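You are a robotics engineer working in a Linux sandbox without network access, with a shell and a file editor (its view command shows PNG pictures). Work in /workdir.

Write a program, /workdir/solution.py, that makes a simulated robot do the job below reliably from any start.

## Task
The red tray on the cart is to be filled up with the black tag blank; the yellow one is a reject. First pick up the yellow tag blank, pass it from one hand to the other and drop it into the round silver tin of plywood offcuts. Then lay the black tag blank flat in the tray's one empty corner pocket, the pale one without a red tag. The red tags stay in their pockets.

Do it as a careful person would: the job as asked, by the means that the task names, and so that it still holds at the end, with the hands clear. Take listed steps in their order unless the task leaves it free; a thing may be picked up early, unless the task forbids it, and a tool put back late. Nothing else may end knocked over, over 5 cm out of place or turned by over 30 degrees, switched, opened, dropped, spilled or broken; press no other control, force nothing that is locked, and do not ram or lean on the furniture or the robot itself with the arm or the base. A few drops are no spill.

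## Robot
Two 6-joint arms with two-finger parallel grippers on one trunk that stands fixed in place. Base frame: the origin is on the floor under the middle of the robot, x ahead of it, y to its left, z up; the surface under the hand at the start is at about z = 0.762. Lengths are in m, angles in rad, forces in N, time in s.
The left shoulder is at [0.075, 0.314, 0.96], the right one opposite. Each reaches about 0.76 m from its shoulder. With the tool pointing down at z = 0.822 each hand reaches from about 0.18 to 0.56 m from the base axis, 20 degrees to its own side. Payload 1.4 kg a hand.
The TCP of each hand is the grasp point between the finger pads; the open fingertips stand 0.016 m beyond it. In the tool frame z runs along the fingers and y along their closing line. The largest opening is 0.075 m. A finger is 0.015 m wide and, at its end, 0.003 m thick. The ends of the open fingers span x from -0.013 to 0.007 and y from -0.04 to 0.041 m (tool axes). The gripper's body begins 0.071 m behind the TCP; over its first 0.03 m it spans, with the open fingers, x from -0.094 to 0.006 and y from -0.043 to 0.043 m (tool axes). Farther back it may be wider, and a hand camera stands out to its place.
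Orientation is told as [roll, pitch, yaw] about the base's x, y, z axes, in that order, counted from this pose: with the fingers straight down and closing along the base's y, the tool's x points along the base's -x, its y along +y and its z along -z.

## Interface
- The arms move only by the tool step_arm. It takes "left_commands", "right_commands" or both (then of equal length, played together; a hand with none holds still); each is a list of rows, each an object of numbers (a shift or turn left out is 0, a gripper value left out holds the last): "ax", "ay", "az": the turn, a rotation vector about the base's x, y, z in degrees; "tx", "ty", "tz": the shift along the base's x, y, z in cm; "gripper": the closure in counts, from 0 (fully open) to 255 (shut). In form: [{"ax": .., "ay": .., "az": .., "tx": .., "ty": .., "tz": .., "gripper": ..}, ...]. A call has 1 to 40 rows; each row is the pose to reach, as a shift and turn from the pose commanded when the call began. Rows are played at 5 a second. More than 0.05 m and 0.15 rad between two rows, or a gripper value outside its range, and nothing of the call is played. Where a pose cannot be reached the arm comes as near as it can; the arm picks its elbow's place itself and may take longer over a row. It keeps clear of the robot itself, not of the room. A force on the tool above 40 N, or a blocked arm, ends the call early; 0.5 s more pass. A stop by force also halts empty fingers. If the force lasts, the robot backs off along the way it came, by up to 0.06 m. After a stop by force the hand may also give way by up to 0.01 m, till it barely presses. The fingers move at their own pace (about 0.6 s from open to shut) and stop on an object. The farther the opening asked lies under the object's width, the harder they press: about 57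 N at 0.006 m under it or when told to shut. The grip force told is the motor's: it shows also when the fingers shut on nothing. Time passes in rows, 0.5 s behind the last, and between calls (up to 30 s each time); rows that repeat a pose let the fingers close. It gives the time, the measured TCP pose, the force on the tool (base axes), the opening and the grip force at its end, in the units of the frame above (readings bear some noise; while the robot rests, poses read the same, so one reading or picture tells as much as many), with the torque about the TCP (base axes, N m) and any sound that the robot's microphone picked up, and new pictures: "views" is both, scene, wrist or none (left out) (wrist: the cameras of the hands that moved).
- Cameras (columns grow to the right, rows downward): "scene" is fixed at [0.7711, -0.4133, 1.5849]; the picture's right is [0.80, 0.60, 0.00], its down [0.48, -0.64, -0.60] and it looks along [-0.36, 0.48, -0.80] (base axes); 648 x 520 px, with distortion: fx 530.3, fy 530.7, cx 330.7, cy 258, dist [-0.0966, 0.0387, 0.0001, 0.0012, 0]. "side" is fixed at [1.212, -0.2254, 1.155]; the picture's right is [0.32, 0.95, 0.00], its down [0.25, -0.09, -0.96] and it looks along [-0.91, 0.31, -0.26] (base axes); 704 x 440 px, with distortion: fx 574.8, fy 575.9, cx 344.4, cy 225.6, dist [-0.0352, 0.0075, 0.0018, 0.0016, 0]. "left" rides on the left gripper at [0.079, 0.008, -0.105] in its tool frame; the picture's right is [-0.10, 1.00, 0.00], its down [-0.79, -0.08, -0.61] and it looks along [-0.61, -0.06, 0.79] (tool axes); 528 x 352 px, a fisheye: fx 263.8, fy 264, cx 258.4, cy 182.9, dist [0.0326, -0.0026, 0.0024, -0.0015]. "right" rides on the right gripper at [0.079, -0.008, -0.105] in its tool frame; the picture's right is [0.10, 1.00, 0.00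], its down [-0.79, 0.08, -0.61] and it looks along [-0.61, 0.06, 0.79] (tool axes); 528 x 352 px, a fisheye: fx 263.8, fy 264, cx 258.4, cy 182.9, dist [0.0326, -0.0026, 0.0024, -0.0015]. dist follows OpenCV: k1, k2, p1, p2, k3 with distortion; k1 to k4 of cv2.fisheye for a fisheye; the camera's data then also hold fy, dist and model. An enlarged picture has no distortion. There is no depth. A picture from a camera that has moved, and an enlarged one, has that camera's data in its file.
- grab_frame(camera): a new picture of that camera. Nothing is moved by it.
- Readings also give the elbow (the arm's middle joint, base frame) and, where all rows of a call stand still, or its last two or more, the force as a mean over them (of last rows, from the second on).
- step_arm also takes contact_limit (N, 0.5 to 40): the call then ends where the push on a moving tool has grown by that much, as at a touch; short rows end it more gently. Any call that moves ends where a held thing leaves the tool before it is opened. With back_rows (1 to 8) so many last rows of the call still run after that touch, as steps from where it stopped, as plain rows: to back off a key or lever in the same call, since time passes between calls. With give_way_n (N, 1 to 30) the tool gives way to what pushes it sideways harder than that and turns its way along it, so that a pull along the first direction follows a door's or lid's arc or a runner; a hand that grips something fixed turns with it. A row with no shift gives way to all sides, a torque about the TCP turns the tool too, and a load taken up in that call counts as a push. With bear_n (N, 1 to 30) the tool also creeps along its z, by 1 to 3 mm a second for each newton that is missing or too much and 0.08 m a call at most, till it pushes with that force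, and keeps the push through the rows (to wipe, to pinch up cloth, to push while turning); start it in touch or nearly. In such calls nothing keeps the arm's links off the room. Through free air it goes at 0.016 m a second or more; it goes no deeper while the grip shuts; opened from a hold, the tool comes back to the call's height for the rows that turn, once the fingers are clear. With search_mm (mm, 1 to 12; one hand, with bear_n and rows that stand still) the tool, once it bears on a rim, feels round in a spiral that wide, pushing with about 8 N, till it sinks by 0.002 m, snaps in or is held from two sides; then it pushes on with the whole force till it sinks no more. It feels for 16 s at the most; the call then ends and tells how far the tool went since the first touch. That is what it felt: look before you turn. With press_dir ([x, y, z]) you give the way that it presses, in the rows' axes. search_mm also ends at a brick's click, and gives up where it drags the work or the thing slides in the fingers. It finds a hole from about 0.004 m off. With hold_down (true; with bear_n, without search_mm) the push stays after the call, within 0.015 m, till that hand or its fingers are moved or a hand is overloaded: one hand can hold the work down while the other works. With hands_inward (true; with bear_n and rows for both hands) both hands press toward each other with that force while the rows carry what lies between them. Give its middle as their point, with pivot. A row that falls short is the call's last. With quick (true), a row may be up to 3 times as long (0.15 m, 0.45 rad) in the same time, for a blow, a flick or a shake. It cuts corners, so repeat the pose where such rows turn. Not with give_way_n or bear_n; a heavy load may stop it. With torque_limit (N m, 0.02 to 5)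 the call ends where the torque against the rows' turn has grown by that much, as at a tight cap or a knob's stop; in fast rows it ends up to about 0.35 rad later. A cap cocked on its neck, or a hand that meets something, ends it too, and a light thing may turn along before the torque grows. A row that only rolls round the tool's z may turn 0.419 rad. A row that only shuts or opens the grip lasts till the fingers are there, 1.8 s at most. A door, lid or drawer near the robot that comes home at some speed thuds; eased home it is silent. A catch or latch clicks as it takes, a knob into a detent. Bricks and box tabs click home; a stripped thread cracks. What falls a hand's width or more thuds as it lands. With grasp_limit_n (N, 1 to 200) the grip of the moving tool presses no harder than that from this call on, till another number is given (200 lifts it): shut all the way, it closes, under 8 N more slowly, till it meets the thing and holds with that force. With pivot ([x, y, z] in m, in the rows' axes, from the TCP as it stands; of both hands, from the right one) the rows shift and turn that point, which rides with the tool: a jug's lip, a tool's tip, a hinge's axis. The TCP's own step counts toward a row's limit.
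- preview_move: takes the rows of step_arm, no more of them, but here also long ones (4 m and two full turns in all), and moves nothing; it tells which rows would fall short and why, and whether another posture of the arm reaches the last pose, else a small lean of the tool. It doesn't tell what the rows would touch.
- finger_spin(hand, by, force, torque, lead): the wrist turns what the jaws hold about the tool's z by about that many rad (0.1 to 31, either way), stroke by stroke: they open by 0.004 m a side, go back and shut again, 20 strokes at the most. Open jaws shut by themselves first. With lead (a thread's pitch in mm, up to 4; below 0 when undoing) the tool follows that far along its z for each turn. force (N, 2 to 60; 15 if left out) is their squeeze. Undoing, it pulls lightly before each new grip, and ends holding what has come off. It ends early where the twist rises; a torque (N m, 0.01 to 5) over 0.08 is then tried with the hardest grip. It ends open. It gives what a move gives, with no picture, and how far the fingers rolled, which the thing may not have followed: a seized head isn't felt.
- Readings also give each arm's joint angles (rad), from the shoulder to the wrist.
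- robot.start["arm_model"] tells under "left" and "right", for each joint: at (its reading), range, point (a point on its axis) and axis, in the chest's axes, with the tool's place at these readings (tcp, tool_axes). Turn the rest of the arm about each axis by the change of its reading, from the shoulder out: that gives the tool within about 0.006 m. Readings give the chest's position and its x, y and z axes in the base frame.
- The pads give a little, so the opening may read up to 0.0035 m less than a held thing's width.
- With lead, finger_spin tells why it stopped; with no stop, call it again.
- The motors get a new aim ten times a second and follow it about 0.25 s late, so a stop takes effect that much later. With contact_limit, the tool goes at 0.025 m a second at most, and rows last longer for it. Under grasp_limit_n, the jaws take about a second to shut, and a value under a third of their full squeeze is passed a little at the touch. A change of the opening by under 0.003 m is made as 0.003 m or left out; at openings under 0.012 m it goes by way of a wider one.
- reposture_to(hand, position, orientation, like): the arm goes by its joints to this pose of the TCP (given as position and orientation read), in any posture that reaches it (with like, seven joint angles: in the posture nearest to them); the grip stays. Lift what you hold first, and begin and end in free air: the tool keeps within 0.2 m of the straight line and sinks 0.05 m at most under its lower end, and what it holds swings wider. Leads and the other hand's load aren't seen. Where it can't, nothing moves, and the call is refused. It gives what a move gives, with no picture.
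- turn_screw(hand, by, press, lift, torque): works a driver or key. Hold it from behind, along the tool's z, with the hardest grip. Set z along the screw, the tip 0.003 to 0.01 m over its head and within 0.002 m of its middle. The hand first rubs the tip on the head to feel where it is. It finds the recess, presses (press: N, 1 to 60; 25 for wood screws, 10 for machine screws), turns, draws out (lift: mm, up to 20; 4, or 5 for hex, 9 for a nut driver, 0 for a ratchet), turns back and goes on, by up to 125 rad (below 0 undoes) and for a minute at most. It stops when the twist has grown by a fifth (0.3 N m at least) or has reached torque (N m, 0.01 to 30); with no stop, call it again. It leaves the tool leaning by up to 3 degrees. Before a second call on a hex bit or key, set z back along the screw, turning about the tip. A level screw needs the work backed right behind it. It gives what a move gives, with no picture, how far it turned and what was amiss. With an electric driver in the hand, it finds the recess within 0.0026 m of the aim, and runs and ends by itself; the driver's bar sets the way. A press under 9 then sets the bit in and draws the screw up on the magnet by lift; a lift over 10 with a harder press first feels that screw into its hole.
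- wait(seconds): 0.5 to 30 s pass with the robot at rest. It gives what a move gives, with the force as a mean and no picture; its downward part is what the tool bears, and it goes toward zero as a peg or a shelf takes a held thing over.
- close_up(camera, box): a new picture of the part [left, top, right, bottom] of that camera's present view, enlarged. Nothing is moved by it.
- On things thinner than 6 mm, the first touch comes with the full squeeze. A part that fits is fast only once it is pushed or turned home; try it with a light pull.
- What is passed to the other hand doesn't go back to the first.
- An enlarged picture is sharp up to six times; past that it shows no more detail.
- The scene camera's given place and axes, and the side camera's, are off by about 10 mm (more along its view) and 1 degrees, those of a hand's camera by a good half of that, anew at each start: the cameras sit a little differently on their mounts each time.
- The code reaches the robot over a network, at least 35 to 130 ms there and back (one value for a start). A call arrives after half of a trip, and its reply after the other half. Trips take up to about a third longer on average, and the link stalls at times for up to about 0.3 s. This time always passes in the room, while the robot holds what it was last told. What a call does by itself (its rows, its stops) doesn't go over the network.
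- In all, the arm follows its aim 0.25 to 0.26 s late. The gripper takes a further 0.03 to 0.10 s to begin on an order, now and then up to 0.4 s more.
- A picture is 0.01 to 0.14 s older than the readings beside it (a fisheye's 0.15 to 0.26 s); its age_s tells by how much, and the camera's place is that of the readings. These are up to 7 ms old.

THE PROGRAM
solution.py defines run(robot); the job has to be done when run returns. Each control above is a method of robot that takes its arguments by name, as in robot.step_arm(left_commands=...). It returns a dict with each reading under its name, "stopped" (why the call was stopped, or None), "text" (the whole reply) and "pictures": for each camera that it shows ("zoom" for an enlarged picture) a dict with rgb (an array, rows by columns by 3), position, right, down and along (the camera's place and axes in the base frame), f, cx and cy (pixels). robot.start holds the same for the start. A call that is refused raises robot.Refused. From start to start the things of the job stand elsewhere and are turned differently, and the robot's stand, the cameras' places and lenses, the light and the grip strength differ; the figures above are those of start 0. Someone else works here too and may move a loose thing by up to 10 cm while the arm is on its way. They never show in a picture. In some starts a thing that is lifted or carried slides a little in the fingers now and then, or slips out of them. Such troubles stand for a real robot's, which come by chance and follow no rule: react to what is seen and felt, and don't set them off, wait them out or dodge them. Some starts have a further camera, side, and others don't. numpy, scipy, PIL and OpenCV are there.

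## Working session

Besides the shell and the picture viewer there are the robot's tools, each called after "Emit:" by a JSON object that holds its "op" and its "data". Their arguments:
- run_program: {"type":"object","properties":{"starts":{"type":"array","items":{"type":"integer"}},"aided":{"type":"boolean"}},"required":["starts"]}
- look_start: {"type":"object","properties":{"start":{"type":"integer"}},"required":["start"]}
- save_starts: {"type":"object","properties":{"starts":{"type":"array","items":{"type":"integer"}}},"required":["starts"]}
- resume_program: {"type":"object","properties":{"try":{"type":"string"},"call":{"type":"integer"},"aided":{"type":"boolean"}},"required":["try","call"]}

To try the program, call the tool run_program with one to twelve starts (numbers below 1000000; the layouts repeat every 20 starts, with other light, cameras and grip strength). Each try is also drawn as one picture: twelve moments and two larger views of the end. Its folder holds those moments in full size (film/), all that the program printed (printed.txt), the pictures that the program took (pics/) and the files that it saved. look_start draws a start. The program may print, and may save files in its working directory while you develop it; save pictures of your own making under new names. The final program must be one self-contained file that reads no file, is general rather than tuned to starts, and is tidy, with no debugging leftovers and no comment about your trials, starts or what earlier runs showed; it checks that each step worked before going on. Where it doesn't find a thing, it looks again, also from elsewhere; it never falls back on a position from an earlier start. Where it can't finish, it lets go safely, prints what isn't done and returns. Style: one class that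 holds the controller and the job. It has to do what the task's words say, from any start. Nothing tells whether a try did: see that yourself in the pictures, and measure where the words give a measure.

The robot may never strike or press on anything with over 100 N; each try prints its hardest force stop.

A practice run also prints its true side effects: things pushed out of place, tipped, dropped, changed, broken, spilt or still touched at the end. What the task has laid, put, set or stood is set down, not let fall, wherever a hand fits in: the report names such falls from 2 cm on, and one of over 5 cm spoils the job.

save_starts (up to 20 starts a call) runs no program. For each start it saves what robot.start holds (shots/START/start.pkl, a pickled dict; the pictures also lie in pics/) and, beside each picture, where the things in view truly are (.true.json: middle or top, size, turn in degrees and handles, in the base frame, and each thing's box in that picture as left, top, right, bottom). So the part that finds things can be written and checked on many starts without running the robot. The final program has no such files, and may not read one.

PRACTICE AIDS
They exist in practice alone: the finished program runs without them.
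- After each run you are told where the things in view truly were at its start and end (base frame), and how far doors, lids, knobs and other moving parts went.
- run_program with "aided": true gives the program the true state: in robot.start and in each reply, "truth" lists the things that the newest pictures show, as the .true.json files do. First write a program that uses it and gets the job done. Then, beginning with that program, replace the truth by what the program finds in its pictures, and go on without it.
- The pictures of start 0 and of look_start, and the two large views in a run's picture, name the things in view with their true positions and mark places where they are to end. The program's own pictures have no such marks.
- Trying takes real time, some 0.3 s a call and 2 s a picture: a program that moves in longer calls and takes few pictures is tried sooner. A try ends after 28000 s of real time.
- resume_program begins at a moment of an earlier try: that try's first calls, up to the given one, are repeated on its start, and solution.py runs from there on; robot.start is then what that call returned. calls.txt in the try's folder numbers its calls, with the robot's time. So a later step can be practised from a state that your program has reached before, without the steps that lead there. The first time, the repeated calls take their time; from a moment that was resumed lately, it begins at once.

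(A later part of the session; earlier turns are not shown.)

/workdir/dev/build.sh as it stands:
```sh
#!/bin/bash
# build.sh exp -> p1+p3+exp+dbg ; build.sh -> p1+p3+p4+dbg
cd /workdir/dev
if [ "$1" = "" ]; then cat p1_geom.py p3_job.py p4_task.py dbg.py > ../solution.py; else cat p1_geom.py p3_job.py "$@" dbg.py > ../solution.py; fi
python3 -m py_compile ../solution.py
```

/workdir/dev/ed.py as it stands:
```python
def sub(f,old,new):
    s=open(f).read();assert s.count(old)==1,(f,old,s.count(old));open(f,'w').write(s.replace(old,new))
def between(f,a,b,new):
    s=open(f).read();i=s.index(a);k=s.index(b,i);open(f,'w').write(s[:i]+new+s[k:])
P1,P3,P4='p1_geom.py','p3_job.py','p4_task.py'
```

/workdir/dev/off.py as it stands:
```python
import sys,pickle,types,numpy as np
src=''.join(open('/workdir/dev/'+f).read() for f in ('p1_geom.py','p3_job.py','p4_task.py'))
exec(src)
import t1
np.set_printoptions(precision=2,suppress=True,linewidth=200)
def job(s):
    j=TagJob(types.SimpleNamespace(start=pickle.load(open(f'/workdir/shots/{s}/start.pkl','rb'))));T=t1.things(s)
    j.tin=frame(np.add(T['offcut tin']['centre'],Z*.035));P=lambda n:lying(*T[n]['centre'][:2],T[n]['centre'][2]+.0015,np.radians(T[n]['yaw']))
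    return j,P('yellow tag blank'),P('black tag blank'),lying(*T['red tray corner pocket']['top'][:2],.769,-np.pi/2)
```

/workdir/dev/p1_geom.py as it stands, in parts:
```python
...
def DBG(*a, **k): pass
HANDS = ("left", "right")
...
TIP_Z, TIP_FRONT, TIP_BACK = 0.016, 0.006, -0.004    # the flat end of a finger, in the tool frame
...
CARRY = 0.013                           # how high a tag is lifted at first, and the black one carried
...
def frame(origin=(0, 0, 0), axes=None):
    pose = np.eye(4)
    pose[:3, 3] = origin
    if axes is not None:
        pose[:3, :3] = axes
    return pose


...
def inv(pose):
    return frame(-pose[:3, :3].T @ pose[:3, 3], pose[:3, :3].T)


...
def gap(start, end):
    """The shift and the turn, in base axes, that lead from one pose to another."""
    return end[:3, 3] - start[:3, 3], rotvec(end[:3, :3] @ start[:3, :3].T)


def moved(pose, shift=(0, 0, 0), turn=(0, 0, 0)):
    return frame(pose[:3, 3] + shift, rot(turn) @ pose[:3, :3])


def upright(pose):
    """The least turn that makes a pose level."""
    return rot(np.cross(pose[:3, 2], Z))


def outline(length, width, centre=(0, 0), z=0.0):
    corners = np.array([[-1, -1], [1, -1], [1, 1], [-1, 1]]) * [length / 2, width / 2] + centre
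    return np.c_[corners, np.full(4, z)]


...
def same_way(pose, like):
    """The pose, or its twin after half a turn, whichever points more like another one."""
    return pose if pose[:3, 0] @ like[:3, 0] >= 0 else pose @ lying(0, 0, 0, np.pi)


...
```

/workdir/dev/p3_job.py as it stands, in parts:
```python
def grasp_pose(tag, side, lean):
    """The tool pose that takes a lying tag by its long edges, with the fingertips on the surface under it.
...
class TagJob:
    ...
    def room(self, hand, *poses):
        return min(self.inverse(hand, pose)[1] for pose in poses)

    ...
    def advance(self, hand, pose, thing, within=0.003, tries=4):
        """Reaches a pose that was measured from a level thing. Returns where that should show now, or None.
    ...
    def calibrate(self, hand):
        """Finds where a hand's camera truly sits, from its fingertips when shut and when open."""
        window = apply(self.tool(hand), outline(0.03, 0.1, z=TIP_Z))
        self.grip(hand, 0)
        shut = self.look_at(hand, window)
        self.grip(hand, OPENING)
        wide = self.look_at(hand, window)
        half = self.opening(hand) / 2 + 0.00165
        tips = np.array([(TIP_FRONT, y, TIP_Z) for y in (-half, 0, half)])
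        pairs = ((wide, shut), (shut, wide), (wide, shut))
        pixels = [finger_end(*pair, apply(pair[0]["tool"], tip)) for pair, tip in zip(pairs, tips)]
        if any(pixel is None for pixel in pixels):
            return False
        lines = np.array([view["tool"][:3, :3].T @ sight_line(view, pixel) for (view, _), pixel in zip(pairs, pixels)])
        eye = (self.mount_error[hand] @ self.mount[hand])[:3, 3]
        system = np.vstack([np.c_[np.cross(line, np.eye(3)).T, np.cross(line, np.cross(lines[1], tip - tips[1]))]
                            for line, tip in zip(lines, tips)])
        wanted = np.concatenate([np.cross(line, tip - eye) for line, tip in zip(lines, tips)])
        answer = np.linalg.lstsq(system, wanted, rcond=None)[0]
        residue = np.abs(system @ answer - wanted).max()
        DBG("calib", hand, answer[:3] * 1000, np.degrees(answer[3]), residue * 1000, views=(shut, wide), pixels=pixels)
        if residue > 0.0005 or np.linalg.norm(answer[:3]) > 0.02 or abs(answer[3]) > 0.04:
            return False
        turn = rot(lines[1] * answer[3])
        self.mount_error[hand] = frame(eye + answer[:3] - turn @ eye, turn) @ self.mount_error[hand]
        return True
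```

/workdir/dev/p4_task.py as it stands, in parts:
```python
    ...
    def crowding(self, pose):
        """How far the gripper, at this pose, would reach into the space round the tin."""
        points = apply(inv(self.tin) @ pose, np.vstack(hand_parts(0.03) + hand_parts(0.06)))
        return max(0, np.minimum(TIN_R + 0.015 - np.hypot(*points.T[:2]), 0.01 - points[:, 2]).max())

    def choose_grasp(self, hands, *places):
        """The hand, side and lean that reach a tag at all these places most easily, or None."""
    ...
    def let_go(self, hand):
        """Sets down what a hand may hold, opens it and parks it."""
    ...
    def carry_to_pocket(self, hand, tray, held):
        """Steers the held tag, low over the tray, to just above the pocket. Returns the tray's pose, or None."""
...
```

```bash
cd /workdir/dev; cat p4_task.py; cat dbg.py; cat inject.py
```

```text
    # ------------------------------------------------------------ finding things

    def outlooks(self, hands):
        """Views of the cart from ever more places: the fixed cameras, then these hands' cameras."""
        for camera in ("scene", "side"):
            if camera in self.lenses:
                yield self.look(camera)
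        for y in (0.33, 0.14, 0.48):
            for hand in hands:
                self.rise(hand)
                self.travel(**{hand: frame((0.36, y * SIDE[hand], 0.98), rot(-Y * 0.3) @ DOWN)})
                view = self.look(hand)
                self.park(hand)
                yield view

    def tray_sightings(self, hands):
        for view in self.outlooks(hands):
            tray = spot_tray(view)
            if tray is not None:
                yield view, tray if self.tray is None else same_way(tray, self.tray)

    def tin_sightings(self, hands):
        for view in self.outlooks(hands):
            tin = spot_tin(view, (0.47, 0, TOP + TIN_H), (0.25, 0.7))
            DBG("tin sighting", None if tin is None else tin[:3, 3] * 1000)
            if tin is not None:
                self.tin = tin
                yield tin

    def tag_sightings(self, colour, hands):
        """Rough poses of a tag and, along with the black one, of the tray."""
        if colour == "yellow":
            searches = ((view, None, lying(0.47, 0, TOP), (0.3, 0.8)) for view in self.outlooks(hands))
        else:
            searches = ((view, tray, tray, (0.3, 0.26)) for view, tray in self.tray_sightings(hands))
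        for view, tray, surface, half in searches:
            tag = spot_tag(view, colour, surface @ frame(Z * TAG_T), half)
            DBG("sighting", colour, None if tag is None else tag[:3, 3] * 1000, view=view, tag=tag)
            if tag is not None:
                yield tag, tray

    def see_tag(self, hand, colour, guess):
        """Measures a tag that should be where it was last seen."""
        return fit_tag(self.look_at(hand, apply(guess, outline(TAG_L + 0.03, TAG_W + 0.04))), colour, guess)

    def seek_tag(self, hand, colour, guess):
        """Measures a tag that may lie a hand's width from the guess. Returns the picture, too."""
        view = self.look_at(hand, apply(guess, outline(0.24, 0.24)))
        rough = [spot_tag(view, colour, moved(guess, Z * up), 0.18) for up in (0, -0.02, 0.02)]
        rough = [same_way(tag, guess) for tag in rough if tag is not None]
        DBG("  seek", len(rough), view=view, tag=rough[0] if rough else None)
        return view, fit_tag(view, colour, *rough)

    def see_tin(self, hand, guess):
        """Measures the tin, first where it should be and then round about. Returns the picture, too."""
        view = self.look_at(hand, apply(guess, outline(0.22, 0.22)))
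        tin = fit_tin(view, guess)
        if tin is None:
            rough = [spot_tin(view, guess[:3, 3] + Z * up, 0.14) for up in np.arange(-0.042, 0.043, 0.014)]
            tin = fit_tin(view, *[frame(pose[:3, 3], guess[:3, :3]) for pose in rough if pose is not None])
        return view, tin

    def see_tray(self, hand, guess, tag):
        """Measures the tray round the black tag."""
        view = self.look_at(hand, apply(tag, outline(0.15, 0.14)))
        self.hide(view, apply(tag, outline(TAG_L + 0.004, TAG_W + 0.003)))
        return fit_tray(view, guess, 0.014)

    def see_both(self, hand, tray, tag):
        """Measures the tray and the black tag that lies on it; None for both if either is missed."""
        tag = self.see_tag(hand, "black", tag)
        tray = None if tag is None else self.see_tray(hand, tray, tag)
        return (None, None) if tray is None else (tray, tag)

    def pocket(self, tray, like):
        """The pose of the empty pocket's mouth, pointing the way that is nearer to a tag's."""
        return same_way(tray @ frame((*self.corner, 0)), like)

    def find_pocket(self):
        """Finds the tray, and which of its corners is the empty one."""
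        self.tray = next(self.tray_sightings(HANDS), (None, None))[1]
        if self.tray is None:
            raise Trouble("the tray was not found")
        for view in self.outlooks(HANDS):
            patch = spot_tag(view, "pale", self.tray, (0.24, 0.2))
            DBG("pocket sighting", self.tray[:3, 3] * 1000, None if patch is None else patch[:3, 3] * 1000, view=view, tray=self.tray, tag=patch)
            for corner in CORNERS if patch is not None else ():
                if np.linalg.norm((inv(self.tray) @ patch)[:2, 3] - corner) < 0.07:
                    self.corner = corner
                    return
        raise Trouble("the tray's empty pocket was not found")

    def prepare(self):
        """Gets an overview, and calibrates both hand cameras over a part of the cart that is bright."""
        self.park(*HANDS)
        self.find_pocket()
        if next(self.tin_sightings(HANDS), None) is None:
            raise Trouble("the tin was not found")
        for hand in HANDS:
            spots = [np.array((x, y * SIDE[hand], 0.95)) for y in (0.32, 0.2, 0.44, 0.1) for x in (0.38, 0.33)]
            spots.sort(key=lambda spot: np.linalg.norm((spot + 0.1 * X - self.tin[:3, 3])[:2]) < 0.18)
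            for spot in spots:
                self.travel(**{hand: frame(spot, DOWN)})
                if self.calibrate(hand):
                    break
            else:
                raise Trouble(f"the {hand} camera does not show the fingertips clearly")
            self.park(hand)

    # ------------------------------------------------------------ picking a tag up

    def crowding(self, pose):
        """How far the gripper, at this pose, would reach into the space round the tin."""
        points = apply(inv(self.tin) @ pose, np.vstack(hand_parts(0.03) + hand_parts(0.06)))
        return max(0, np.minimum(TIN_R + 0.015 - np.hypot(*points.T[:2]), 0.01 - points[:, 2]).max())

    def choose_grasp(self, hands, *places):
        """The hand, side and lean that reach a tag at all these places most easily, or None."""
        options = []
        for hand in hands:
            for side in (1, -1):
                for lean in LEANS:
                    poses = [moved(grasp_pose(place, side, lean), Z * up) for place in places for up in (0, 0.045)]
                    room = self.room(hand, *poses)
                    crowding = max(map(self.crowding, poses))
                    if room > 0.03:
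                        options.append((abs(lean) + 3 * max(0, 0.15 - room) - 0.05 * room + 20 * crowding, hand, side, lean))
                    if room > 0.15 and crowding == 0:
                        break
        return min(options)[1:] if options else None

    def approach(self, colour, hands):
        """Brings one of these hands over a tag.

        Returns the grasp, the tag's pose as that hand sees it and, for the black tag, the tray's.
        """
        for tag, tray in self.tag_sightings(colour, hands):
            hand = None
            for _ in range(5):
                places = [tag] if tray is None else [tag, self.pocket(tray, tag)]
                grasp = self.choose_grasp([hand], *places) if hand else None
                grasp = grasp or self.choose_grasp(hands, *places)
                DBG("grasp", grasp)
                if grasp is None:
                    break
                pose = grasp_pose(tag, *grasp[1:])
                shift, turn = gap(self.tool(grasp[0]), pose)
                if hand == grasp[0] and np.linalg.norm(turn) < 0.35 and np.linalg.norm(shift) < 0.17:
                    return grasp, tag, tray
                if hand not in (None, grasp[0]):
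                    self.park(hand)
                hand, guess = grasp[0], tag
                self.hover(hand, pose, 0.1)
                view, tag = self.seek_tag(hand, colour, guess)
                if tag is not None and tray is not None:
                    self.hide(view, apply(tag, outline(TAG_L + 0.006, TAG_W + 0.004)))
                    stayed = np.linalg.norm(gap(guess, tag)[0][:2]) < 0.06
                    tray = fit_tray(view, tag @ inv(guess) @ tray, 0.021) if stayed else None
                    tag = None if tray is None else tag
                if tag is None:
                    break
            if hand is not None:
                self.park(hand)
        raise Trouble(f"the {colour} tag blank was not found within reach")

    def close_in(self, colour, tag, grasp, height):
        """Brings the fingertips to this height over a tag's surface, and true above it. Returns its pose, or None."""
        hand, side, lean = grasp
        for _ in range(4):
            guess = self.advance(hand, grasp_pose(tag @ frame(Z * height), side, lean), tag, 0.0012 + 0.05 * height)
            tag = None if guess is None else self.see_tag(hand, colour, guess)
            if tag is None and guess is not None and height > 0.01:
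                tag = self.seek_tag(hand, colour, guess)[1]
            if tag is None:
                return None
            pose = grasp_pose(tag @ frame(Z * height), side, lean)
            shift, turn = gap(self.tool(hand), pose)
            aside = np.linalg.norm(shift @ tag[:3, :2])
            DBG("close in", height, shift * 1000, np.degrees(turn))
            if aside < 0.004 + 0.15 * height:
                return tag
            if aside > 0.002 + 1.1 * height or np.linalg.norm(turn) > 0.35 or self.room(hand, pose) < 0:
                return None
        return None

    def touch_down(self, colour, tag, grasp, opening, above=0.0):
        """Sets the fingertips down beside a tag, or on it, measuring it anew at each stage. Returns its pose."""
        hand, side, lean = grasp
        for height in (0.045, 0.016, 0.004):
            if height < 0.01:
                self.grip(hand, opening, 2)
            elif self.tool(hand)[2, 3] < grasp_pose(tag, side, lean)[2, 3] + height - 0.005:
                continue
            tag = self.close_in(colour, tag, grasp, above + height)
            if tag is None:
                return None
        stalled = 0.0
        for _ in range(10):
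            shift, turn = gap(self.tool(hand), grasp_pose(tag @ frame(Z * above), side, lean))
            along, across = np.abs(shift @ tag[:3, :2])
            DBG("down", shift * 1000, np.degrees(turn), stalled * 1000, self.state[hand + "_wrist_force"])
            if along > 0.01 or across > 0.0055:
                return None
            if shift[2] > -0.0001 or stalled > 0.004 - 3 * shift[2]:
                break
            before = self.tool(hand)[2, 3]
            sideways = shift * (1, 1, 0) * (max(along, across) > 0.002)
            self.nudge(hand, sideways + Z * (shift[2] - 0.0015), turn * (np.linalg.norm(turn) > 0.02), 0.004)
            stalled = stalled + 0.0015 - shift[2] if before - self.tool(hand)[2, 3] < 0.0005 else 0.0
            tag = self.see_tag(hand, colour, tag)
            if tag is None:
                return None
        return tag

    def holds_edges(self, hand):
        return abs(self.opening(hand) - TAG_W + 0.001) < 0.004

    def holds_faces(self, hand):
        return 0.001 < self.opening(hand) < 2 * TAG_T

    def in_hand(self, hand, colour, held, trusted=True):
        """Looks how a tag sits between the fingers, for it may have slid; None if it is not there."""
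        if not self.holds_edges(hand):
            return None
        guess = self.tool(hand) @ held
        view = self.look_at(hand, apply(guess, outline(TAG_L + 0.03, TAG_W + 0.04)))
        if trusted and fit_tag(view, colour, guess, fixed=True) is not None:
            return held
        tag = fit_tag(view, colour, *[guess @ frame(X * shift, rot(Y * tilt))
                                      for shift in (0, -0.01, 0.01) for tilt in (0, -0.25, 0.25, -0.5, 0.5)])
        return None if tag is None else inv(self.tool(hand)) @ tag

    def lift(self, colour, tag, grasp):
        """Grips a lying tag and lifts it a little. Returns its pose in the tool and where it lay, or None."""
        hand = grasp[0]
        tag = self.touch_down(colour, tag, grasp, 0.058)
        if tag is not None:
            self.nudge(hand, Z * 0.001)
            self.grip(hand, 0, 6)
            held = self.in_hand(hand, colour, inv(self.tool(hand)) @ tag, False)
            DBG("gripped", self.opening(hand), self.state[hand + "_wrist_force"])
            if held is not None:
                self.reach(hand, moved(self.tool(hand), Z * CARRY), step=0.008)
                held = self.in_hand(hand, colour, held, False)
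            if held is not None and np.linalg.norm((self.tool(hand) @ held)[:3, 3] - tag[:3, 3]) > 0.4 * CARRY:
                return held, tag
        self.let_go(hand)
        return None

    def let_go(self, hand):
        """Sets down what a hand may hold, opens it and parks it."""
        if self.holds_edges(hand) or self.holds_faces(hand):
            self.nudge(hand, Z * (TOP - 0.02 - self.tool(hand)[2, 3]), step=0.01, contact_limit=8)
        self.grip(hand, min(OPENING, self.opening(hand) + 0.012), 3)
        self.rise(hand)
        self.grip(hand, OPENING, 2)
        self.park(hand)

    # ------------------------------------------------------------ the yellow tag

    def choose_meeting(self, giver, taker, held):
        """Where the tag is passed: its free end rises towards the taker, low over the cart, away from the tin."""
        options, base = [], self.chain[taker]["point"][0]
        for x in (0.44, 0.4):
            for y in np.arange(-0.15, 0.21, 0.05):
                for swing in (0, -0.3, 0.3):
                    tag = lying(x, y, 0.88, np.arctan2(base[1] - y, base[0] - x) + swing) @ frame(axes=rot(-Y * 0.75))
                    room = self.room(giver, tag @ inv(held))
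                    for side in (1, -1) if room > 0 else ():
                        both = min(room, self.room(taker, *(pinch_pose(tag, side, away) for away in (0, 1.3))))
                        crowding = max(0, 0.2 - np.linalg.norm(gap(tag, self.tin)[0][:2]))
                        if both > 0.05:
                            options.append((min(both, 0.3) - 5 * crowding + x - 0.2 * abs(y), len(options), tag, side))
        if not options:
            raise Trouble("the hands cannot meet")
        return max(options)[2:]

    def pinch(self, taker, tag, side):
        """Closes in on the tag that the other hand holds, and pinches its faces. Tells whether it has it."""
        self.travel(**{taker: pinch_pose(tag, side, 1.3)})
        places = []
        for away in (1.0, 1.0, 0.5):
            if not self.reach(taker, pinch_pose(tag, side, away)):
                return False
            view = self.look_at(taker, apply(tag, outline(0.13, 0.13)))
            tag = fit_tag(view, "yellow", tag, *spot_held(view, tag))
            if tag is None:
                return False
            places.append(tag[:3, 3])
            DBG("pinch view", away, tag[:3, 3] * 1000, np.degrees(rotvec(tag[:3, :3])))
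        tag = moved(tag, np.clip(places[-1] - places[-2], -0.008, 0.008))
        level = pinch_pose(tag @ frame(X * 0.035), side)
        if not (self.reach(taker, level) and self.reach(taker, pinch_pose(tag, side), 0.002, step=0.012)):
            return False
        DBG("in", view=self.look_at(taker, apply(tag, outline(0.1, 0.1))), tag=tag)
        DBG("before", self.tool(taker)[:3, 3] * 1000)
        self.grip(taker, 0, 6)
        DBG("pinched", self.opening(taker), self.tool(taker)[:3, 3] * 1000)
        return self.holds_faces(taker)

    def hand_over(self, giver, taker, held):
        """Passes the yellow tag. Returns its pose in the taker's tool, or None if it was lost before that."""
        held = same_way(held, np.eye(4))
        meeting, side = self.choose_meeting(giver, taker, held)
        DBG("meeting", meeting[:3, 3], np.degrees(heading(meeting)), side)
        self.rise(giver, 0.87)
        for _ in range(3):
            if self.holds_edges(giver):
                self.travel(**{giver: meeting @ inv(held)})
            held = self.in_hand(giver, "yellow", held)
            if held is None:
                self.let_go(giver)
                return None
            self.grip(taker, 0.045, 1)
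            passed = self.pinch(taker, self.tool(giver) @ held, side)
            leaver = giver if passed else taker
            self.grip(leaver, OPENING if passed else 0.045)
            self.nudge(leaver, -0.06 * self.tool(leaver)[:3, 2])
            self.park(leaver)
            self.grip(leaver, OPENING, 1)
            if passed:
                return inv(pinch_pose(np.eye(4), side))
        raise Trouble("the yellow tag blank could not be passed to the other hand")

    def drop_pose(self, hand, held, tin):
        """The tool pose that lets the tag go low in the middle of the tin, with its yellow face upwards."""
        outward = (tin[:3, 3] - self.chain[hand]["point"][0])[:2]
        best, options = 0.15 if self.holds_edges(hand) else 0.5, []
        for lean in (best, best - 0.2, best + 0.2):
            for roll in (np.pi / 2, -np.pi / 2):
                axes = rot(Z * np.arctan2(outward[1], outward[0])) @ rot(-Y * lean) @ rot(Z * roll) @ DOWN
                corners = apply(frame(axes=axes) @ held, outline(TAG_L, TAG_W))
                depth = min(TIN_H - 0.02 + corners[:, 2].min(), 0.0)
                pose = tin @ frame((*-corners.mean(0)[:2], -depth), axes)
                joints, room = self.inverse(hand, pose)
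                if min(room, self.room(hand, moved(pose, Z * 0.07))) > 0.05:
                    cost = abs(lean - best) + 0.2 * abs(joints[5] - self.joints(hand)[5]) + ((axes @ held[:3, :3])[2, 2] < 0)
                    options.append((cost, len(options), pose))
        if not options:
            raise Trouble("the tin is out of reach")
        return min(options)[2]

    def drop_in_tin(self, hand, held):
        """Lowers the tag into the tin and lets it go. Tells whether it was in the hand till then."""
        def holding():
            return self.holds_faces(hand) or self.holds_edges(hand)

        self.rise(hand, 0.93)
        for tin in itertools.chain([self.tin], self.tin_sightings([hand])):
            self.hover(hand, self.drop_pose(hand, held, tin), 0.12)
            tin = self.see_tin(hand, tin)[1]
            for height in (0.07, 0.035, 0.0):
                if tin is not None and holding():
                    tin = self.advance(hand, moved(self.drop_pose(hand, held, tin), tin[:3, 2] * height), tin, 0.004)
                    tin = None if tin is None else self.see_tin(hand, tin)[1]
            if not holding():
                return False
            if tin is not None and np.linalg.norm(gap(self.tool(hand), self.drop_pose(hand, held, tin))[0]) < 0.012:
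                DBG("release", gap(self.tool(hand), self.drop_pose(hand, held, tin))[0] * 1000, self.state[hand + "_wrist_force"])
                self.grip(hand, self.opening(hand) + (0.012 if self.holds_edges(hand) else 0.025))
                DBG("released", self.state[hand + "_wrist_force"], self.see_tin(hand, tin)[1] is None)
                return True
            self.rise(hand, 0.96)
            self.park(hand)
        raise Trouble("the tin was not found")

    def yellow_in_tin(self, hand, held):
        """Looks into the tin from above, and parks the hand."""
        self.rise(hand, 0.94)
        self.grip(hand, OPENING, 1)
        self.hover(hand, self.drop_pose(hand, held, self.tin), 0.13)
        view, tin = self.see_tin(hand, self.tin)
        self.park(hand)
        if tin is None:
            return False
        rgb, seen, grid = plan_view(view, tin @ frame(-Z * (TIN_H - 0.01)), 0.05, 0.001)
        area = np.sum(seen * is_yellow(rgb) * (np.linalg.norm(grid, axis=-1) < 0.05)) * 1e-6
        DBG("yellow area", area / (TAG_L * TAG_W))
        return area > 0.3 * TAG_L * TAG_W

    def reject_yellow(self):
        """Picks the yellow tag up, passes it on and drops it into the tin. Once passed, it stays with that hand."""
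        taker = None
        for _ in range(8):
            grasp, tag, _ = self.approach("yellow", [taker] if taker else HANDS)
            lifted = self.lift("yellow", tag, grasp)
            if lifted is None:
                continue
            held = lifted[0]
            if taker is None:
                other = HANDS[1 - HANDS.index(grasp[0])]
                held = self.hand_over(grasp[0], other, held)
                if held is None:
                    continue
                taker = other
            released = self.drop_in_tin(taker, held)
            if self.yellow_in_tin(taker, held) or released:
                return
        raise Trouble("the yellow tag blank kept slipping")

    # ------------------------------------------------------------ the black tag

    def carry_to_pocket(self, hand, tray, held):
        """Steers the held tag, low over the tray, to just above the pocket. Returns the tray's pose, or None."""
        tips = [(x, y * TAG_W / 2, TIP_Z) for x in (TIP_BACK, TIP_FRONT) for y in (-1, 1)]
        for step in range(16):
            held = self.in_hand(hand, "black", held)
            if held is None:
                return None
            tag = self.tool(hand) @ held
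            tray = self.see_tray(hand, tray, tag)
            if tray is None:
                return None
            pocket = self.pocket(tray, tag)
            low = max(TAG_T, TIP_PLAY - apply(inv(held), tips)[:, 2].min()) + 0.001
            wanted = 0.0007 - 0.0001 * max(0, step - 7)

            def ready():
                margin, heights = seating(pocket, self.tool(hand) @ held)
                DBG("   fine", (inv(pocket) @ self.tool(hand) @ held)[:3, 3] * 1000, np.degrees(rotvec((inv(pocket) @ self.tool(hand) @ held)[:3, :3])), margin * 1000, low * 1000, self.state[hand + "_wrist_force"])
                return margin > wanted and heights.mean() < low + 0.0015

            if ready():
                break
            margin = seating(pocket, tag)[0]
            if margin < -0.004:
                shift, turn = gap(tag, pocket @ frame(Z * (low + (0.004 if margin > -0.04 else CARRY))))
                share = min(1, 0.045 / np.linalg.norm(shift), 0.4 / np.linalg.norm(turn))
                tray = self.advance(hand, moved(tag, shift * share, turn * share) @ inv(held), tray, 0.002)
                if tray is None:
                    return None
                continue
            for _ in range(6):
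                shift, turn = gap(self.tool(hand), pocket @ frame(Z * low) @ inv(held))
                if not self.nudge(hand, 0.7 * shift, 0.7 * turn) or ready():
                    break
        return tray

    def draw_in(self, grasp, tray, tag):
        """Sets the fingertips on a tag that rests on the pocket's edge, and slides it home."""
        hand = grasp[0]
        seen = self.touch_down("black", tag, grasp, 0.02, TAG_T)
        if seen is None:
            return
        tray, tag = seen @ inv(tag) @ tray, seen
        for _ in range(10):
            tray, tag = self.see_both(hand, tray, tag)
            if tray is None or self.seated(tray, tag):
                return
            shift, turn = gap(tag, self.pocket(tray, tag))
            self.nudge(hand, shift * (1, 1, 0) * min(1.5, 0.005 / np.linalg.norm(shift)), turn * Z, 0.004)

    def seated(self, tray, tag):
        margin, heights = seating(self.pocket(tray, tag), tag)
        DBG("seating", (inv(self.pocket(tray, tag)) @ tag)[:3, 3] * 1000, margin * 1000, heights * 1000)
        return margin > -0.0008 and heights.max() < 0.0023

    def fill_tray(self):
        """Lays the black tag into the empty pocket, and looks that it lies flat in there."""
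        for _ in range(6):
            grasp, tag, tray = self.approach("black", HANDS)
            hand = grasp[0]
            if seating(self.pocket(tray, tag), tag)[0] < -0.012:
                lifted = self.lift("black", tag, grasp)
                if lifted is None:
                    continue
                held, lay = lifted
                tray = self.carry_to_pocket(hand, lay @ inv(tag) @ tray, held)
                if tray is None:
                    self.let_go(hand)
                    continue
                tag = self.pocket(tray, self.tool(hand) @ held)
                self.grip(hand, 0.054, 3)
            for _ in range(3):
                shown = self.advance(hand, grasp_pose(tag @ frame(Z * 0.025), *grasp[1:]), tray)
                if shown is None:
                    break
                self.grip(hand, OPENING, 2)
                tray, tag = self.see_both(hand, shown, shown @ inv(tray) @ tag)
                if tray is None or seating(self.pocket(tray, tag), tag)[0] < -0.015:
                    break
                if self.seated(tray, tag):
                    self.park(hand)
                    return
                self.draw_in(grasp, tray, tag)
            self.let_go(hand)
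        raise Trouble("the black tag blank would not go into the pocket")

    def run(self):
        undone = ["the yellow tag blank is not in the tin", "the black tag blank is not in its pocket"]
        try:
            self.prepare()
            for step in (self.reject_yellow, self.fill_tray):
                step()
                undone.pop(0)
            print("Done: the yellow tag blank is in the tin, and the black one lies in the tray's corner pocket.")
        except (Trouble, self.robot.Refused) as why:
            print(f"Not done: {' and '.join(undone)} ({why}).")
            for hand in HANDS:
                with contextlib.suppress(Trouble, self.robot.Refused):
                    self.let_go(hand)


def run(robot):
    TagJob(robot).run()


# ---- development trailer
import pickle as _pk, sys as _sys
np.set_printoptions(precision=2, suppress=True, linewidth=200)
_LOG = []
_R = {}
def _slim(o):
    if isinstance(o, dict) and 'rgb' in o:
        return {k: (np.clip(v, 0, 255).astype(np.uint8) if k in ('rgb', 'free') else v) for k, v in o.items()}
    if isinstance(o, (tuple, list)): return [_slim(v) for v in o]
    return o
def DBG(*a, **k):
    job = _R.get('job')
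    t = job.state['time_s'] if job else 0
    print(f'[{t:.0f}|{len(_LOG)}]', *[np.round(v, 3) if isinstance(v, (float, np.floating)) else v for v in a])
    _LOG.append((a, {n: _slim(v) for n, v in k.items()}, {n: v for n, v in job.state.items() if n not in ('pictures', 'arm_model')} if job else None))
_init = TagJob.__init__
def _i2(self, robot):
    _init(self, robot); _R['job'] = self
TagJob.__init__ = _i2
_run = run
def run(robot):
    import io, contextlib, traceback
    with open('dbg.txt', 'w') as f, contextlib.redirect_stdout(f):
        try: _run(robot)
        except Exception: traceback.print_exc(file=f)
        finally:
            j = _R['job']; _pk.dump((_LOG, j.mount_error, j.mount, j.gains), open('log.pkl', 'wb'))
    print(''.join(open('dbg.txt').readlines()[-2:])[-400:])


# ---- fault injection (dev only)
import os
_S = int(os.getcwd().split('start')[-1])
_F = {41: ('off', (0, .003, 0)), 42: ('off', (.004, 0, 0)), 43: ('off', (-.003, -.003, .06)), 44: ('slipb', 2), 45: ('slipy', 'meet'),
      46: ('slipt', 0), 48: ('off', (0, -.006, 0)), 49: ('slipb', 3), 51: ('slipy', 'rise')}.get(_S, (None, None))
_n = {'c': 0}
def _slip(self, hand):
    DBG('INJECT slip'); self.grip(hand, self.opening(hand) + 0.012, 3); self.grip(hand, 0, 4)
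_carry, _pocket, _inhand, _travel, _hover, _rise = TagJob.carry_to_pocket, TagJob.pocket, TagJob.in_hand, TagJob.travel, TagJob.hover, TagJob.rise
def _c(self, *a):
    _n['c'] += 1; _n['in'] = _n['c'] == 1; _n['k'] = 0
    try: return _carry(self, *a)
    finally: _n['in'] = False
def _p(self, tray, like):
    p = _pocket(self, tray, like)
    return p @ lying(_F[1][0], _F[1][1], 0, _F[1][2]) if _F[0] == 'off' and _n.get('in') else p
def _i(self, hand, colour, held, trusted=True):
    if _F[0] == 'slipb' and _n.get('in'):
        _n['k'] += 1
        if _n['k'] == _F[1] + 1: _slip(self, hand)
    if _F == ('slipy', 'meet') and colour == 'yellow' and trusted and not _n.get('done'):
        _n['done'] = 1; _slip(self, hand)
    return _inhand(self, hand, colour, held, trusted)
def _r(self, hand, height=0.89):
    _rise(self, hand, height)
    if not _n.get('done') and ((_F == ('slipy', 'rise') and height == 0.87) or (_F[0] == 'slipt' and height == 0.93)):
        _n['done'] = 1; _slip(self, hand)
TagJob.carry_to_pocket, TagJob.pocket, TagJob.in_hand, TagJob.rise = _c, _p, _i, _r
```

```bash
cd /workdir/dev; cat > e1.py <<'E'
from ed import *
sub(P3,"outline(0.03, 0.1, z=TIP_Z)","outline(0.03, 0.125, z=TIP_Z)")
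sub(P3,"residue > 0.0005 or np.linalg.norm(answer[:3]) > 0.02 or","residue > 0.0004 or np.linalg.norm(answer[:3]) > 0.035 or")
E
python3 e1.py; grep -h "calib" /workdir/runs/01[4-8]*/dbg.txt | awk '{print $0}' | head -90; cat sm.sh; cat t12.py
```

```text
[11|3] calib left [  7.7    3.36 -12.78] -0.374 0.056
[19|4] calib right [-1.44 -4.47  2.68] -0.048 0.124
[10|2] calib left [-5.75 -1.    5.78] 0.035 0.05
[18|3] calib right [-3.65 -1.34  1.65] -0.314 0.032
[10|2] calib left [-0.82 -1.82  4.5 ] 0.571 0.12
[18|3] calib right [-9.07  1.93  4.57] 0.386 0.104
[11|3] calib left [-3.4  -3.08 -2.93] -0.006 0.057
[18|4] calib right [-2.48 -5.72  1.84] -1.081 0.051
[10|2] calib left [-4.99 -3.24 -3.97] -0.043 0.091
[18|3] calib right [-4.39 -1.39 -0.64] 0.169 0.179
[10|2] calib left [2.95 1.84 6.29] 0.503 0.098
[17|3] calib right [-3.43  0.03  2.73] -0.239 0.064
[14|2] calib left [  7.72   3.36 -12.72] -0.29 0.083
[25|3] calib right [-1.45 -4.48  2.67] 0.007 0.098
[14|2] calib left [ 1.66 -3.26 -4.49] -0.008 0.035
[26|3] calib right [ 2.16 -4.01 -0.37] -0.036 0.091
[14|2] calib left [-7.63 -4.99  5.32] 0.092 0.022
[26|3] calib right [-3.44  1.24 -1.4 ] -0.646 0.081
[13|2] calib left [-7.53  6.08 11.09] -0.356 0.1
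[24|3] calib right [ 2.74 -0.94 -1.99] -0.771 0.06
[14|3] calib left [ 6.2  -1.    0.07] 0.257 0.047
[25|4] calib right [ 6.53 -2.83 -7.13] 0.323 0.07
[14|2] calib left [ 4.85 -0.21 -2.2 ] -0.23 0.014
[25|3] calib right [ 3.8  -0.36 -3.77] -0.543 0.09
[14|2] calib left [ 8.39 -3.4  -4.45] -0.15 0.095
[24|3] calib right [2.58 8.7  3.65] 0.093 0.04
[13|2] calib left [-6.41  3.76  4.95] 0.104 0.035
[24|3] calib right [-6.71 -2.1  12.91] -0.578 0.153
[14|2] calib left [-5.4   7.23  8.06] 0.352 0.028
[25|3] calib right [-6.52  1.32  9.  ] 0.464 0.024
[13|2] calib left [-1.31 -2.53 -3.07] -0.697 0.057
[25|3] calib right [-5.1   6.15  0.21] 0.296 0.084
[14|2] calib left [  7.68   3.34 -12.78] -0.293 0.04
[25|3] calib right [-1.46 -4.48  2.72] -0.061 0.113
[14|2] calib left [ 1.12 -0.9  -3.14] 0.308 0.039
[24|3] calib right [ 5.65  6.53 -1.85] 0.197 0.047
[15|2] calib left [-12.22  -0.63  12.38] -0.586 0.097
[27|3] calib right [-5.25  3.32 12.09] -0.139 0.035
[15|2] calib left [-3.42  0.74  4.6 ] 0.27 0.023
[26|3] calib right [-0.55  1.23  7.72] 0.3 0.058
[14|2] calib left [ 2.57 -4.26  1.93] 0.203 0.075
[26|3] calib right [ 9.16 -2.99 -1.76] -0.674 0.003
[15|3] calib left [-6.87  0.54  1.31] -0.741 0.031
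[25|4] calib right [ 2.27 -2.02  8.39] -0.143 0.089
[14|2] calib left [-10.36  -0.29   8.81] 0.044 0.093
[27|3] calib right [ 1.15 -0.87  9.08] -0.894 0.054
[14|2] calib left [ 2.7  -2.78  2.05] 0.048 0.047
[25|3] calib right [-16.17   2.97  29.12] 3.436 8.239
[31|4] calib right [-11.22   2.85  17.69] -0.125 0.049
[37|5] calib right [-15.34   3.73  19.79] -5.535 2.467
[43|6] calib right [-11.31   2.85  17.79] -0.132 0.026
[51|7] calib right [-11.25   2.85  17.68] -0.126 0.027
[57|8] calib right [-11.07   2.86  17.55] -0.238 0.107
[66|9] calib right [-11.25   2.84  17.77] -0.138 0.039
[72|10] calib right [-11.19   2.85  17.63] -0.122 0.046
[13|3] calib left [ 0.38 -9.81  9.41] -1.968 0.883
[19|4] calib left [ 2.27 -9.54  9.21] -5.218 2.401
[25|5] calib left [ 0.05 -9.88  9.27] -1.182 0.576
[31|6] calib left [-0.63 -9.97  9.69] -0.491 0.48
[43|7] calib right [-2.6  -3.23  2.73] -0.014 3.276
[48|8] calib right [-1.83 -1.21  1.29] 0.076 0.054
[14|2] calib left [ 4.49 -2.3  -3.78] 0.268 0.066
[24|3] calib right [2.82 2.13 0.67] -0.364 0.033
[15|2] calib left [-0.73  5.38  0.66] -0.435 0.025
[25|3] calib right [ 7.63 -3.95  9.43] -0.122 0.027
[12|2] calib left [-3.29 -0.67 14.36] 0.338 0.057
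[24|3] calib right [-4.07  1.26  3.28] -0.487 0.024
[14|2] calib left [ 2.69 -2.95 -2.66] -0.231 0.126
[24|3] calib right [-1.14  5.14  3.78] -0.318 0.031
[14|2] calib left [-2.44 -0.34 10.67] 0.621 0.058
[24|3] calib right [-2.33 -4.76  1.11] 0.079 0.03
[13|2] calib left [-0.2   0.35  3.04] 0.348 0.054
[26|3] calib right [-4.65 -3.11  6.24] -0.922 0.056
[15|2] calib left [-3.29 -5.94  0.08] 0.092 0.066
[26|3] calib right [-10.47  -0.46   2.9 ] 0.068 0.06
[14|2] calib left [-1.23 -2.64 -4.57] 0.343 0.047
[25|3] calib right [-11.19  -2.94  15.95] -0.201 0.048
#!/bin/bash
# summary of runs: sm.sh 013 [pattern]
for d in /workdir/runs/$1_start*; do echo "== $(basename $d) fine:$(grep -c ' fine ' $d/dbg.txt) $(tail -1 $d/dbg.txt | cut -c1-9)"; grep -E "${2:-tag.*False|tray.*False|STOPPED|None|INJECT|seating|Error|File|Not done}" $d/dbg.txt | grep -v released | sed 's/  */ /g; s/\[ /[/g; s/np.float64//g' | cut -c1-130 | head -${3:-14}; done
from off import *
for s in (19,4):
    j,y,b,p=job(s);p=same_way(p,b)
    for f in (0,.3,.5,.7,1):
        place=moved(b,gap(b,p)[0]*f*(1,1,0));line=f'{s} {f}'
        for hand in HANDS:
            for side in (1,-1):
                o=[]
                for lean in sorted(LEANS):
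                    poses=[moved(grasp_pose(place,side,lean),Z*up) for up in (0,.045)]
                    r=j.room(hand,*poses)
                    if r>.03: o.append(f'{np.degrees(lean):.0f}:{r*100:.0f}/{max(map(j.crowding,poses))*1000:.0f}')
                if o: line+=f' | {hand[0]}{side} '+' '.join(o[:7] if s==19 else o[2:8])
        print(line)
```

```bash
cd /workdir/dev; sed -i 's/residue > 0.0004 or/residue > 0.00035 or/' p3_job.py; ./build.sh; python3 t12.py; cat off.py; ls /workdir/runs | grep -E "start(19|39|59)"
```

```text
19 0 | l1 -25:6/0 -20:5/0 | r-1 -25:12/0 -20:11/0 -15:9/0
19 0.3 | r1 25:22/0 30:30/0 | r-1 -25:19/0 -20:17/0 -15:15/0 -10:13/0 -5:11/0
19 0.5 | r1 15:15/0 20:26/0 25:33/0 30:38/0 | r-1 -25:24/0 -20:22/0 -15:20/0 -10:18/0 -5:15/0 0:13/0 5:10/0
19 0.7 | r1 10:22/0 15:29/0 20:35/0 25:40/0 30:44/0 | r-1 -25:29/8 -20:27/2 -15:25/0 -10:22/0 -5:19/0 0:18/0 5:15/0
19 1 | r1 -5:13/0 0:22/0 5:29/0 10:36/0 15:41/0 20:45/0 25:48/0 | r-1 -25:38/34 -20:35/30 -15:32/20 -10:29/16 -5:27/12 0:24/11 5:22/2
4 0 | l1 -15:50/0 -10:46/0 -5:42/0 0:39/0 5:37/0 10:32/0 | l-1 -15:50/0 -10:54/0 -5:58/0 0:61/0 5:63/0 10:66/0
4 0.3 | l1 -15:40/0 -10:36/0 -5:32/0 0:30/0 5:27/0 10:23/0 | l-1 -15:44/0 -10:50/0 -5:55/0 0:59/0 5:63/0 10:67/0
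4 0.5 | l1 -15:33/0 -10:29/0 -5:26/0 0:23/0 5:20/0 10:16/0 | l-1 -15:40/0 -10:47/0 -5:53/0 0:58/0 5:62/0 10:67/0
4 0.7 | l1 -15:26/0 -10:23/0 -5:19/0 0:17/0 5:14/0 10:10/0 | l-1 -15:36/0 -10:43/0 -5:50/0 0:56/0 5:61/0 10:66/0 | r1 
4 1 | l1 -15:16/0 -10:13/0 -5:10/0 0:7/0 5:5/0 | l-1 -15:27/20 -10:36/11 -5:45/7 0:51/7 5:58/2 10:65/0 | r1 30:48/0
import sys,pickle,types,numpy as np
src=''.join(open('/workdir/dev/'+f).read() for f in ('p1_geom.py','p3_job.py','p4_task.py'))
exec(src)
import t1
np.set_printoptions(precision=2,suppress=True,linewidth=200)
def job(s):
    j=TagJob(types.SimpleNamespace(start=pickle.load(open(f'/workdir/shots/{s}/start.pkl','rb'))));T=t1.things(s)
    j.tin=frame(np.add(T['offcut tin']['centre'],Z*.035));P=lambda n:lying(*T[n]['centre'][:2],T[n]['centre'][2]+.0015,np.radians(T[n]['yaw']))
    return j,P('yellow tag blank'),P('black tag blank'),lying(*T['red tray corner pocket']['top'][:2],.769,-np.pi/2)
006_start19
013_start19
015_start39
018_start59
```

View /workdir/shots/19/pics/000_scene.png

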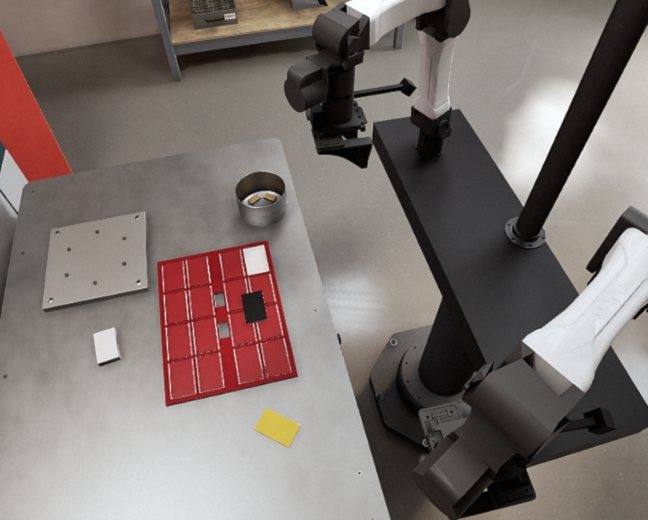

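```bash
cd /workdir/dev; cat > t13.py <<'E'
from off import *
for s in range(20):
    j,y,b,p=job(s);p=same_way(p,b)
    g=j.choose_grasp(HANDS,b,p)
    gy=j.choose_grasp(HANDS,y)
    P=grasp_pose(p,*g[1:])
    print(s,g[0],g[1],round(np.degrees(g[2])),'room',round(j.room(g[0],grasp_pose(b,*g[1:])),2),round(j.room(g[0],P),2),'crowd',round(j.crowding(P)*1000),'tin-pocket',np.round(gap(p,j.tin)[0][:2]*1000),'| y',gy[0],gy[1],round(np.degrees(gy[2])), y[:2,3])
E
python3 t13.py
```

```text
0 left -1 0 room 0.65 0.44 crowd 0 tin-pocket [ 147. -146.] | y left 1 0 [0.54 0.38]
1 left -1 0 room 0.8 0.56 crowd 0 tin-pocket [  79. -230.] | y left 1 0 [0.4  0.48]
2 right 1 0 room 0.55 0.85 crowd 0 tin-pocket [  78. -224.] | y left 1 0 [0.28 0.33]
3 left -1 0 room 0.72 0.7 crowd 0 tin-pocket [   2. -200.] | y left 1 0 [0.33 0.53]
4 left -1 0 room 0.74 0.64 crowd 7 tin-pocket [ -14. -145.] | y left 1 0 [0.39 0.54]
5 left -1 10 room 0.6 0.28 crowd 0 tin-pocket [  33. -137.] | y left 1 0 [0.41 0.45]
6 right 1 0 room 0.31 0.75 crowd 0 tin-pocket [ 124. -223.] | y left -1 0 [0.37 0.3 ]
7 left -1 0 room 0.64 0.44 crowd 0 tin-pocket [  40. -283.] | y left 1 0 [0.48 0.49]
8 left -1 0 room 0.76 0.52 crowd 0 tin-pocket [ 117. -243.] | y left 1 0 [0.37 0.5 ]
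9 left -1 10 room 0.64 0.43 crowd 0 tin-pocket [  68. -151.] | y left 1 0 [0.36 0.4 ]
10 right 1 0 room 0.6 0.78 crowd 0 tin-pocket [  49. -218.] | y left 1 0 [0.42 0.2 ]
11 right 1 0 room 0.48 0.77 crowd 0 tin-pocket [   3. -194.] | y left -1 0 [0.34 0.22]
12 right 1 0 room 0.39 0.73 crowd 0 tin-pocket [ -30. -282.] | y left -1 0 [0.46 0.36]
13 left -1 0 room 0.73 0.69 crowd 0 tin-pocket [ -22. -204.] | y left -1 15 [0.5 0.6]
14 left -1 0 room 0.69 0.52 crowd 0 tin-pocket [  68. -177.] | y left -1 0 [0.33 0.33]
15 left -1 0 room 0.69 0.44 crowd 0 tin-pocket [  96. -197.] | y left 1 0 [0.46 0.39]
16 right 1 0 room 0.44 0.76 crowd 0 tin-pocket [ 135. -140.] | y left -1 0 [0.48 0.25]
17 left -1 0 room 0.63 0.6 crowd 0 tin-pocket [ -49. -296.] | y left 1 10 [0.53 0.52]
18 left -1 0 room 0.85 0.76 crowd 0 tin-pocket [  83. -212.] | y left 1 0 [0.36 0.44]
19 right -1 -15 room 0.09 0.32 crowd 24 tin-pocket [ -42. -155.] | y left 1 5 [0.55 0.25]
```

```bash
cd /workdir/dev; cat > e2.py <<'E'
from ed import *
sub(P1,'''def upright(pose):''','''def midway(start, end):
    return moved(start, *(part / 2 for part in gap(start, end)))


def upright(pose):''')
sub(P4,'''    def approach(self, colour, hands):''','''    def plan_grasp(self, hand, hands, tag, tray):
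        """A grasp, by the hand at work if it can be, that takes the black tag at least half-way; or None."""
        pocket = None if tray is None else self.pocket(tray, tag)
        for places in [[tag]] if tray is None else [[tag, pocket], [tag, midway(tag, pocket)]]:
            grasp = (hand and self.choose_grasp([hand], *places)) or self.choose_grasp(hands, *places)
            if grasp:
                return grasp
        return None

    def approach(self, colour, hands):''')
sub(P4,'''                places = [tag] if tray is None else [tag, self.pocket(tray, tag)]
                grasp = self.choose_grasp([hand], *places) if hand else None
                grasp = grasp or self.choose_grasp(hands, *places)
''','''                grasp = self.plan_grasp(hand, hands, tag, tray)
''')
sub(P4,'''    def draw_in(self, grasp, tray, tag):''','''    def needs_regrip(self, grasp, tray, tag):
        """Whether a tag should be laid down half-way, as this grasp misses the pocket or brushes the tin there."""
        pose = grasp_pose(self.pocket(self.tray, tag), *grasp[1:])
        cramped = self.room(grasp[0], pose) < 0 or self.crowding(pose) > 0.012
        DBG("regrip?", self.room(grasp[0], pose), self.crowding(pose) * 1000)
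        return cramped and np.linalg.norm(gap(tag, self.pocket(tray, tag))[0]) > 0.1

    def draw_in(self, grasp, tray, tag):''')
sub(P4,'''                tray = self.carry_to_pocket(hand, lay @ inv(tag) @ tray, held)
                if tray is None:
''','''                tray = lay @ inv(tag) @ tray
                if self.needs_regrip(grasp, tray, lay):
                    self.advance(hand, midway(lay, self.pocket(tray, lay)) @ frame(Z * CARRY) @ inv(held), tray)
                    self.let_go(hand)
                    continue
                tray = self.carry_to_pocket(hand, tray, held)
                if tray is None:
''')
E
python3 e2.py; ./build.sh
```

```text
(no output)
```

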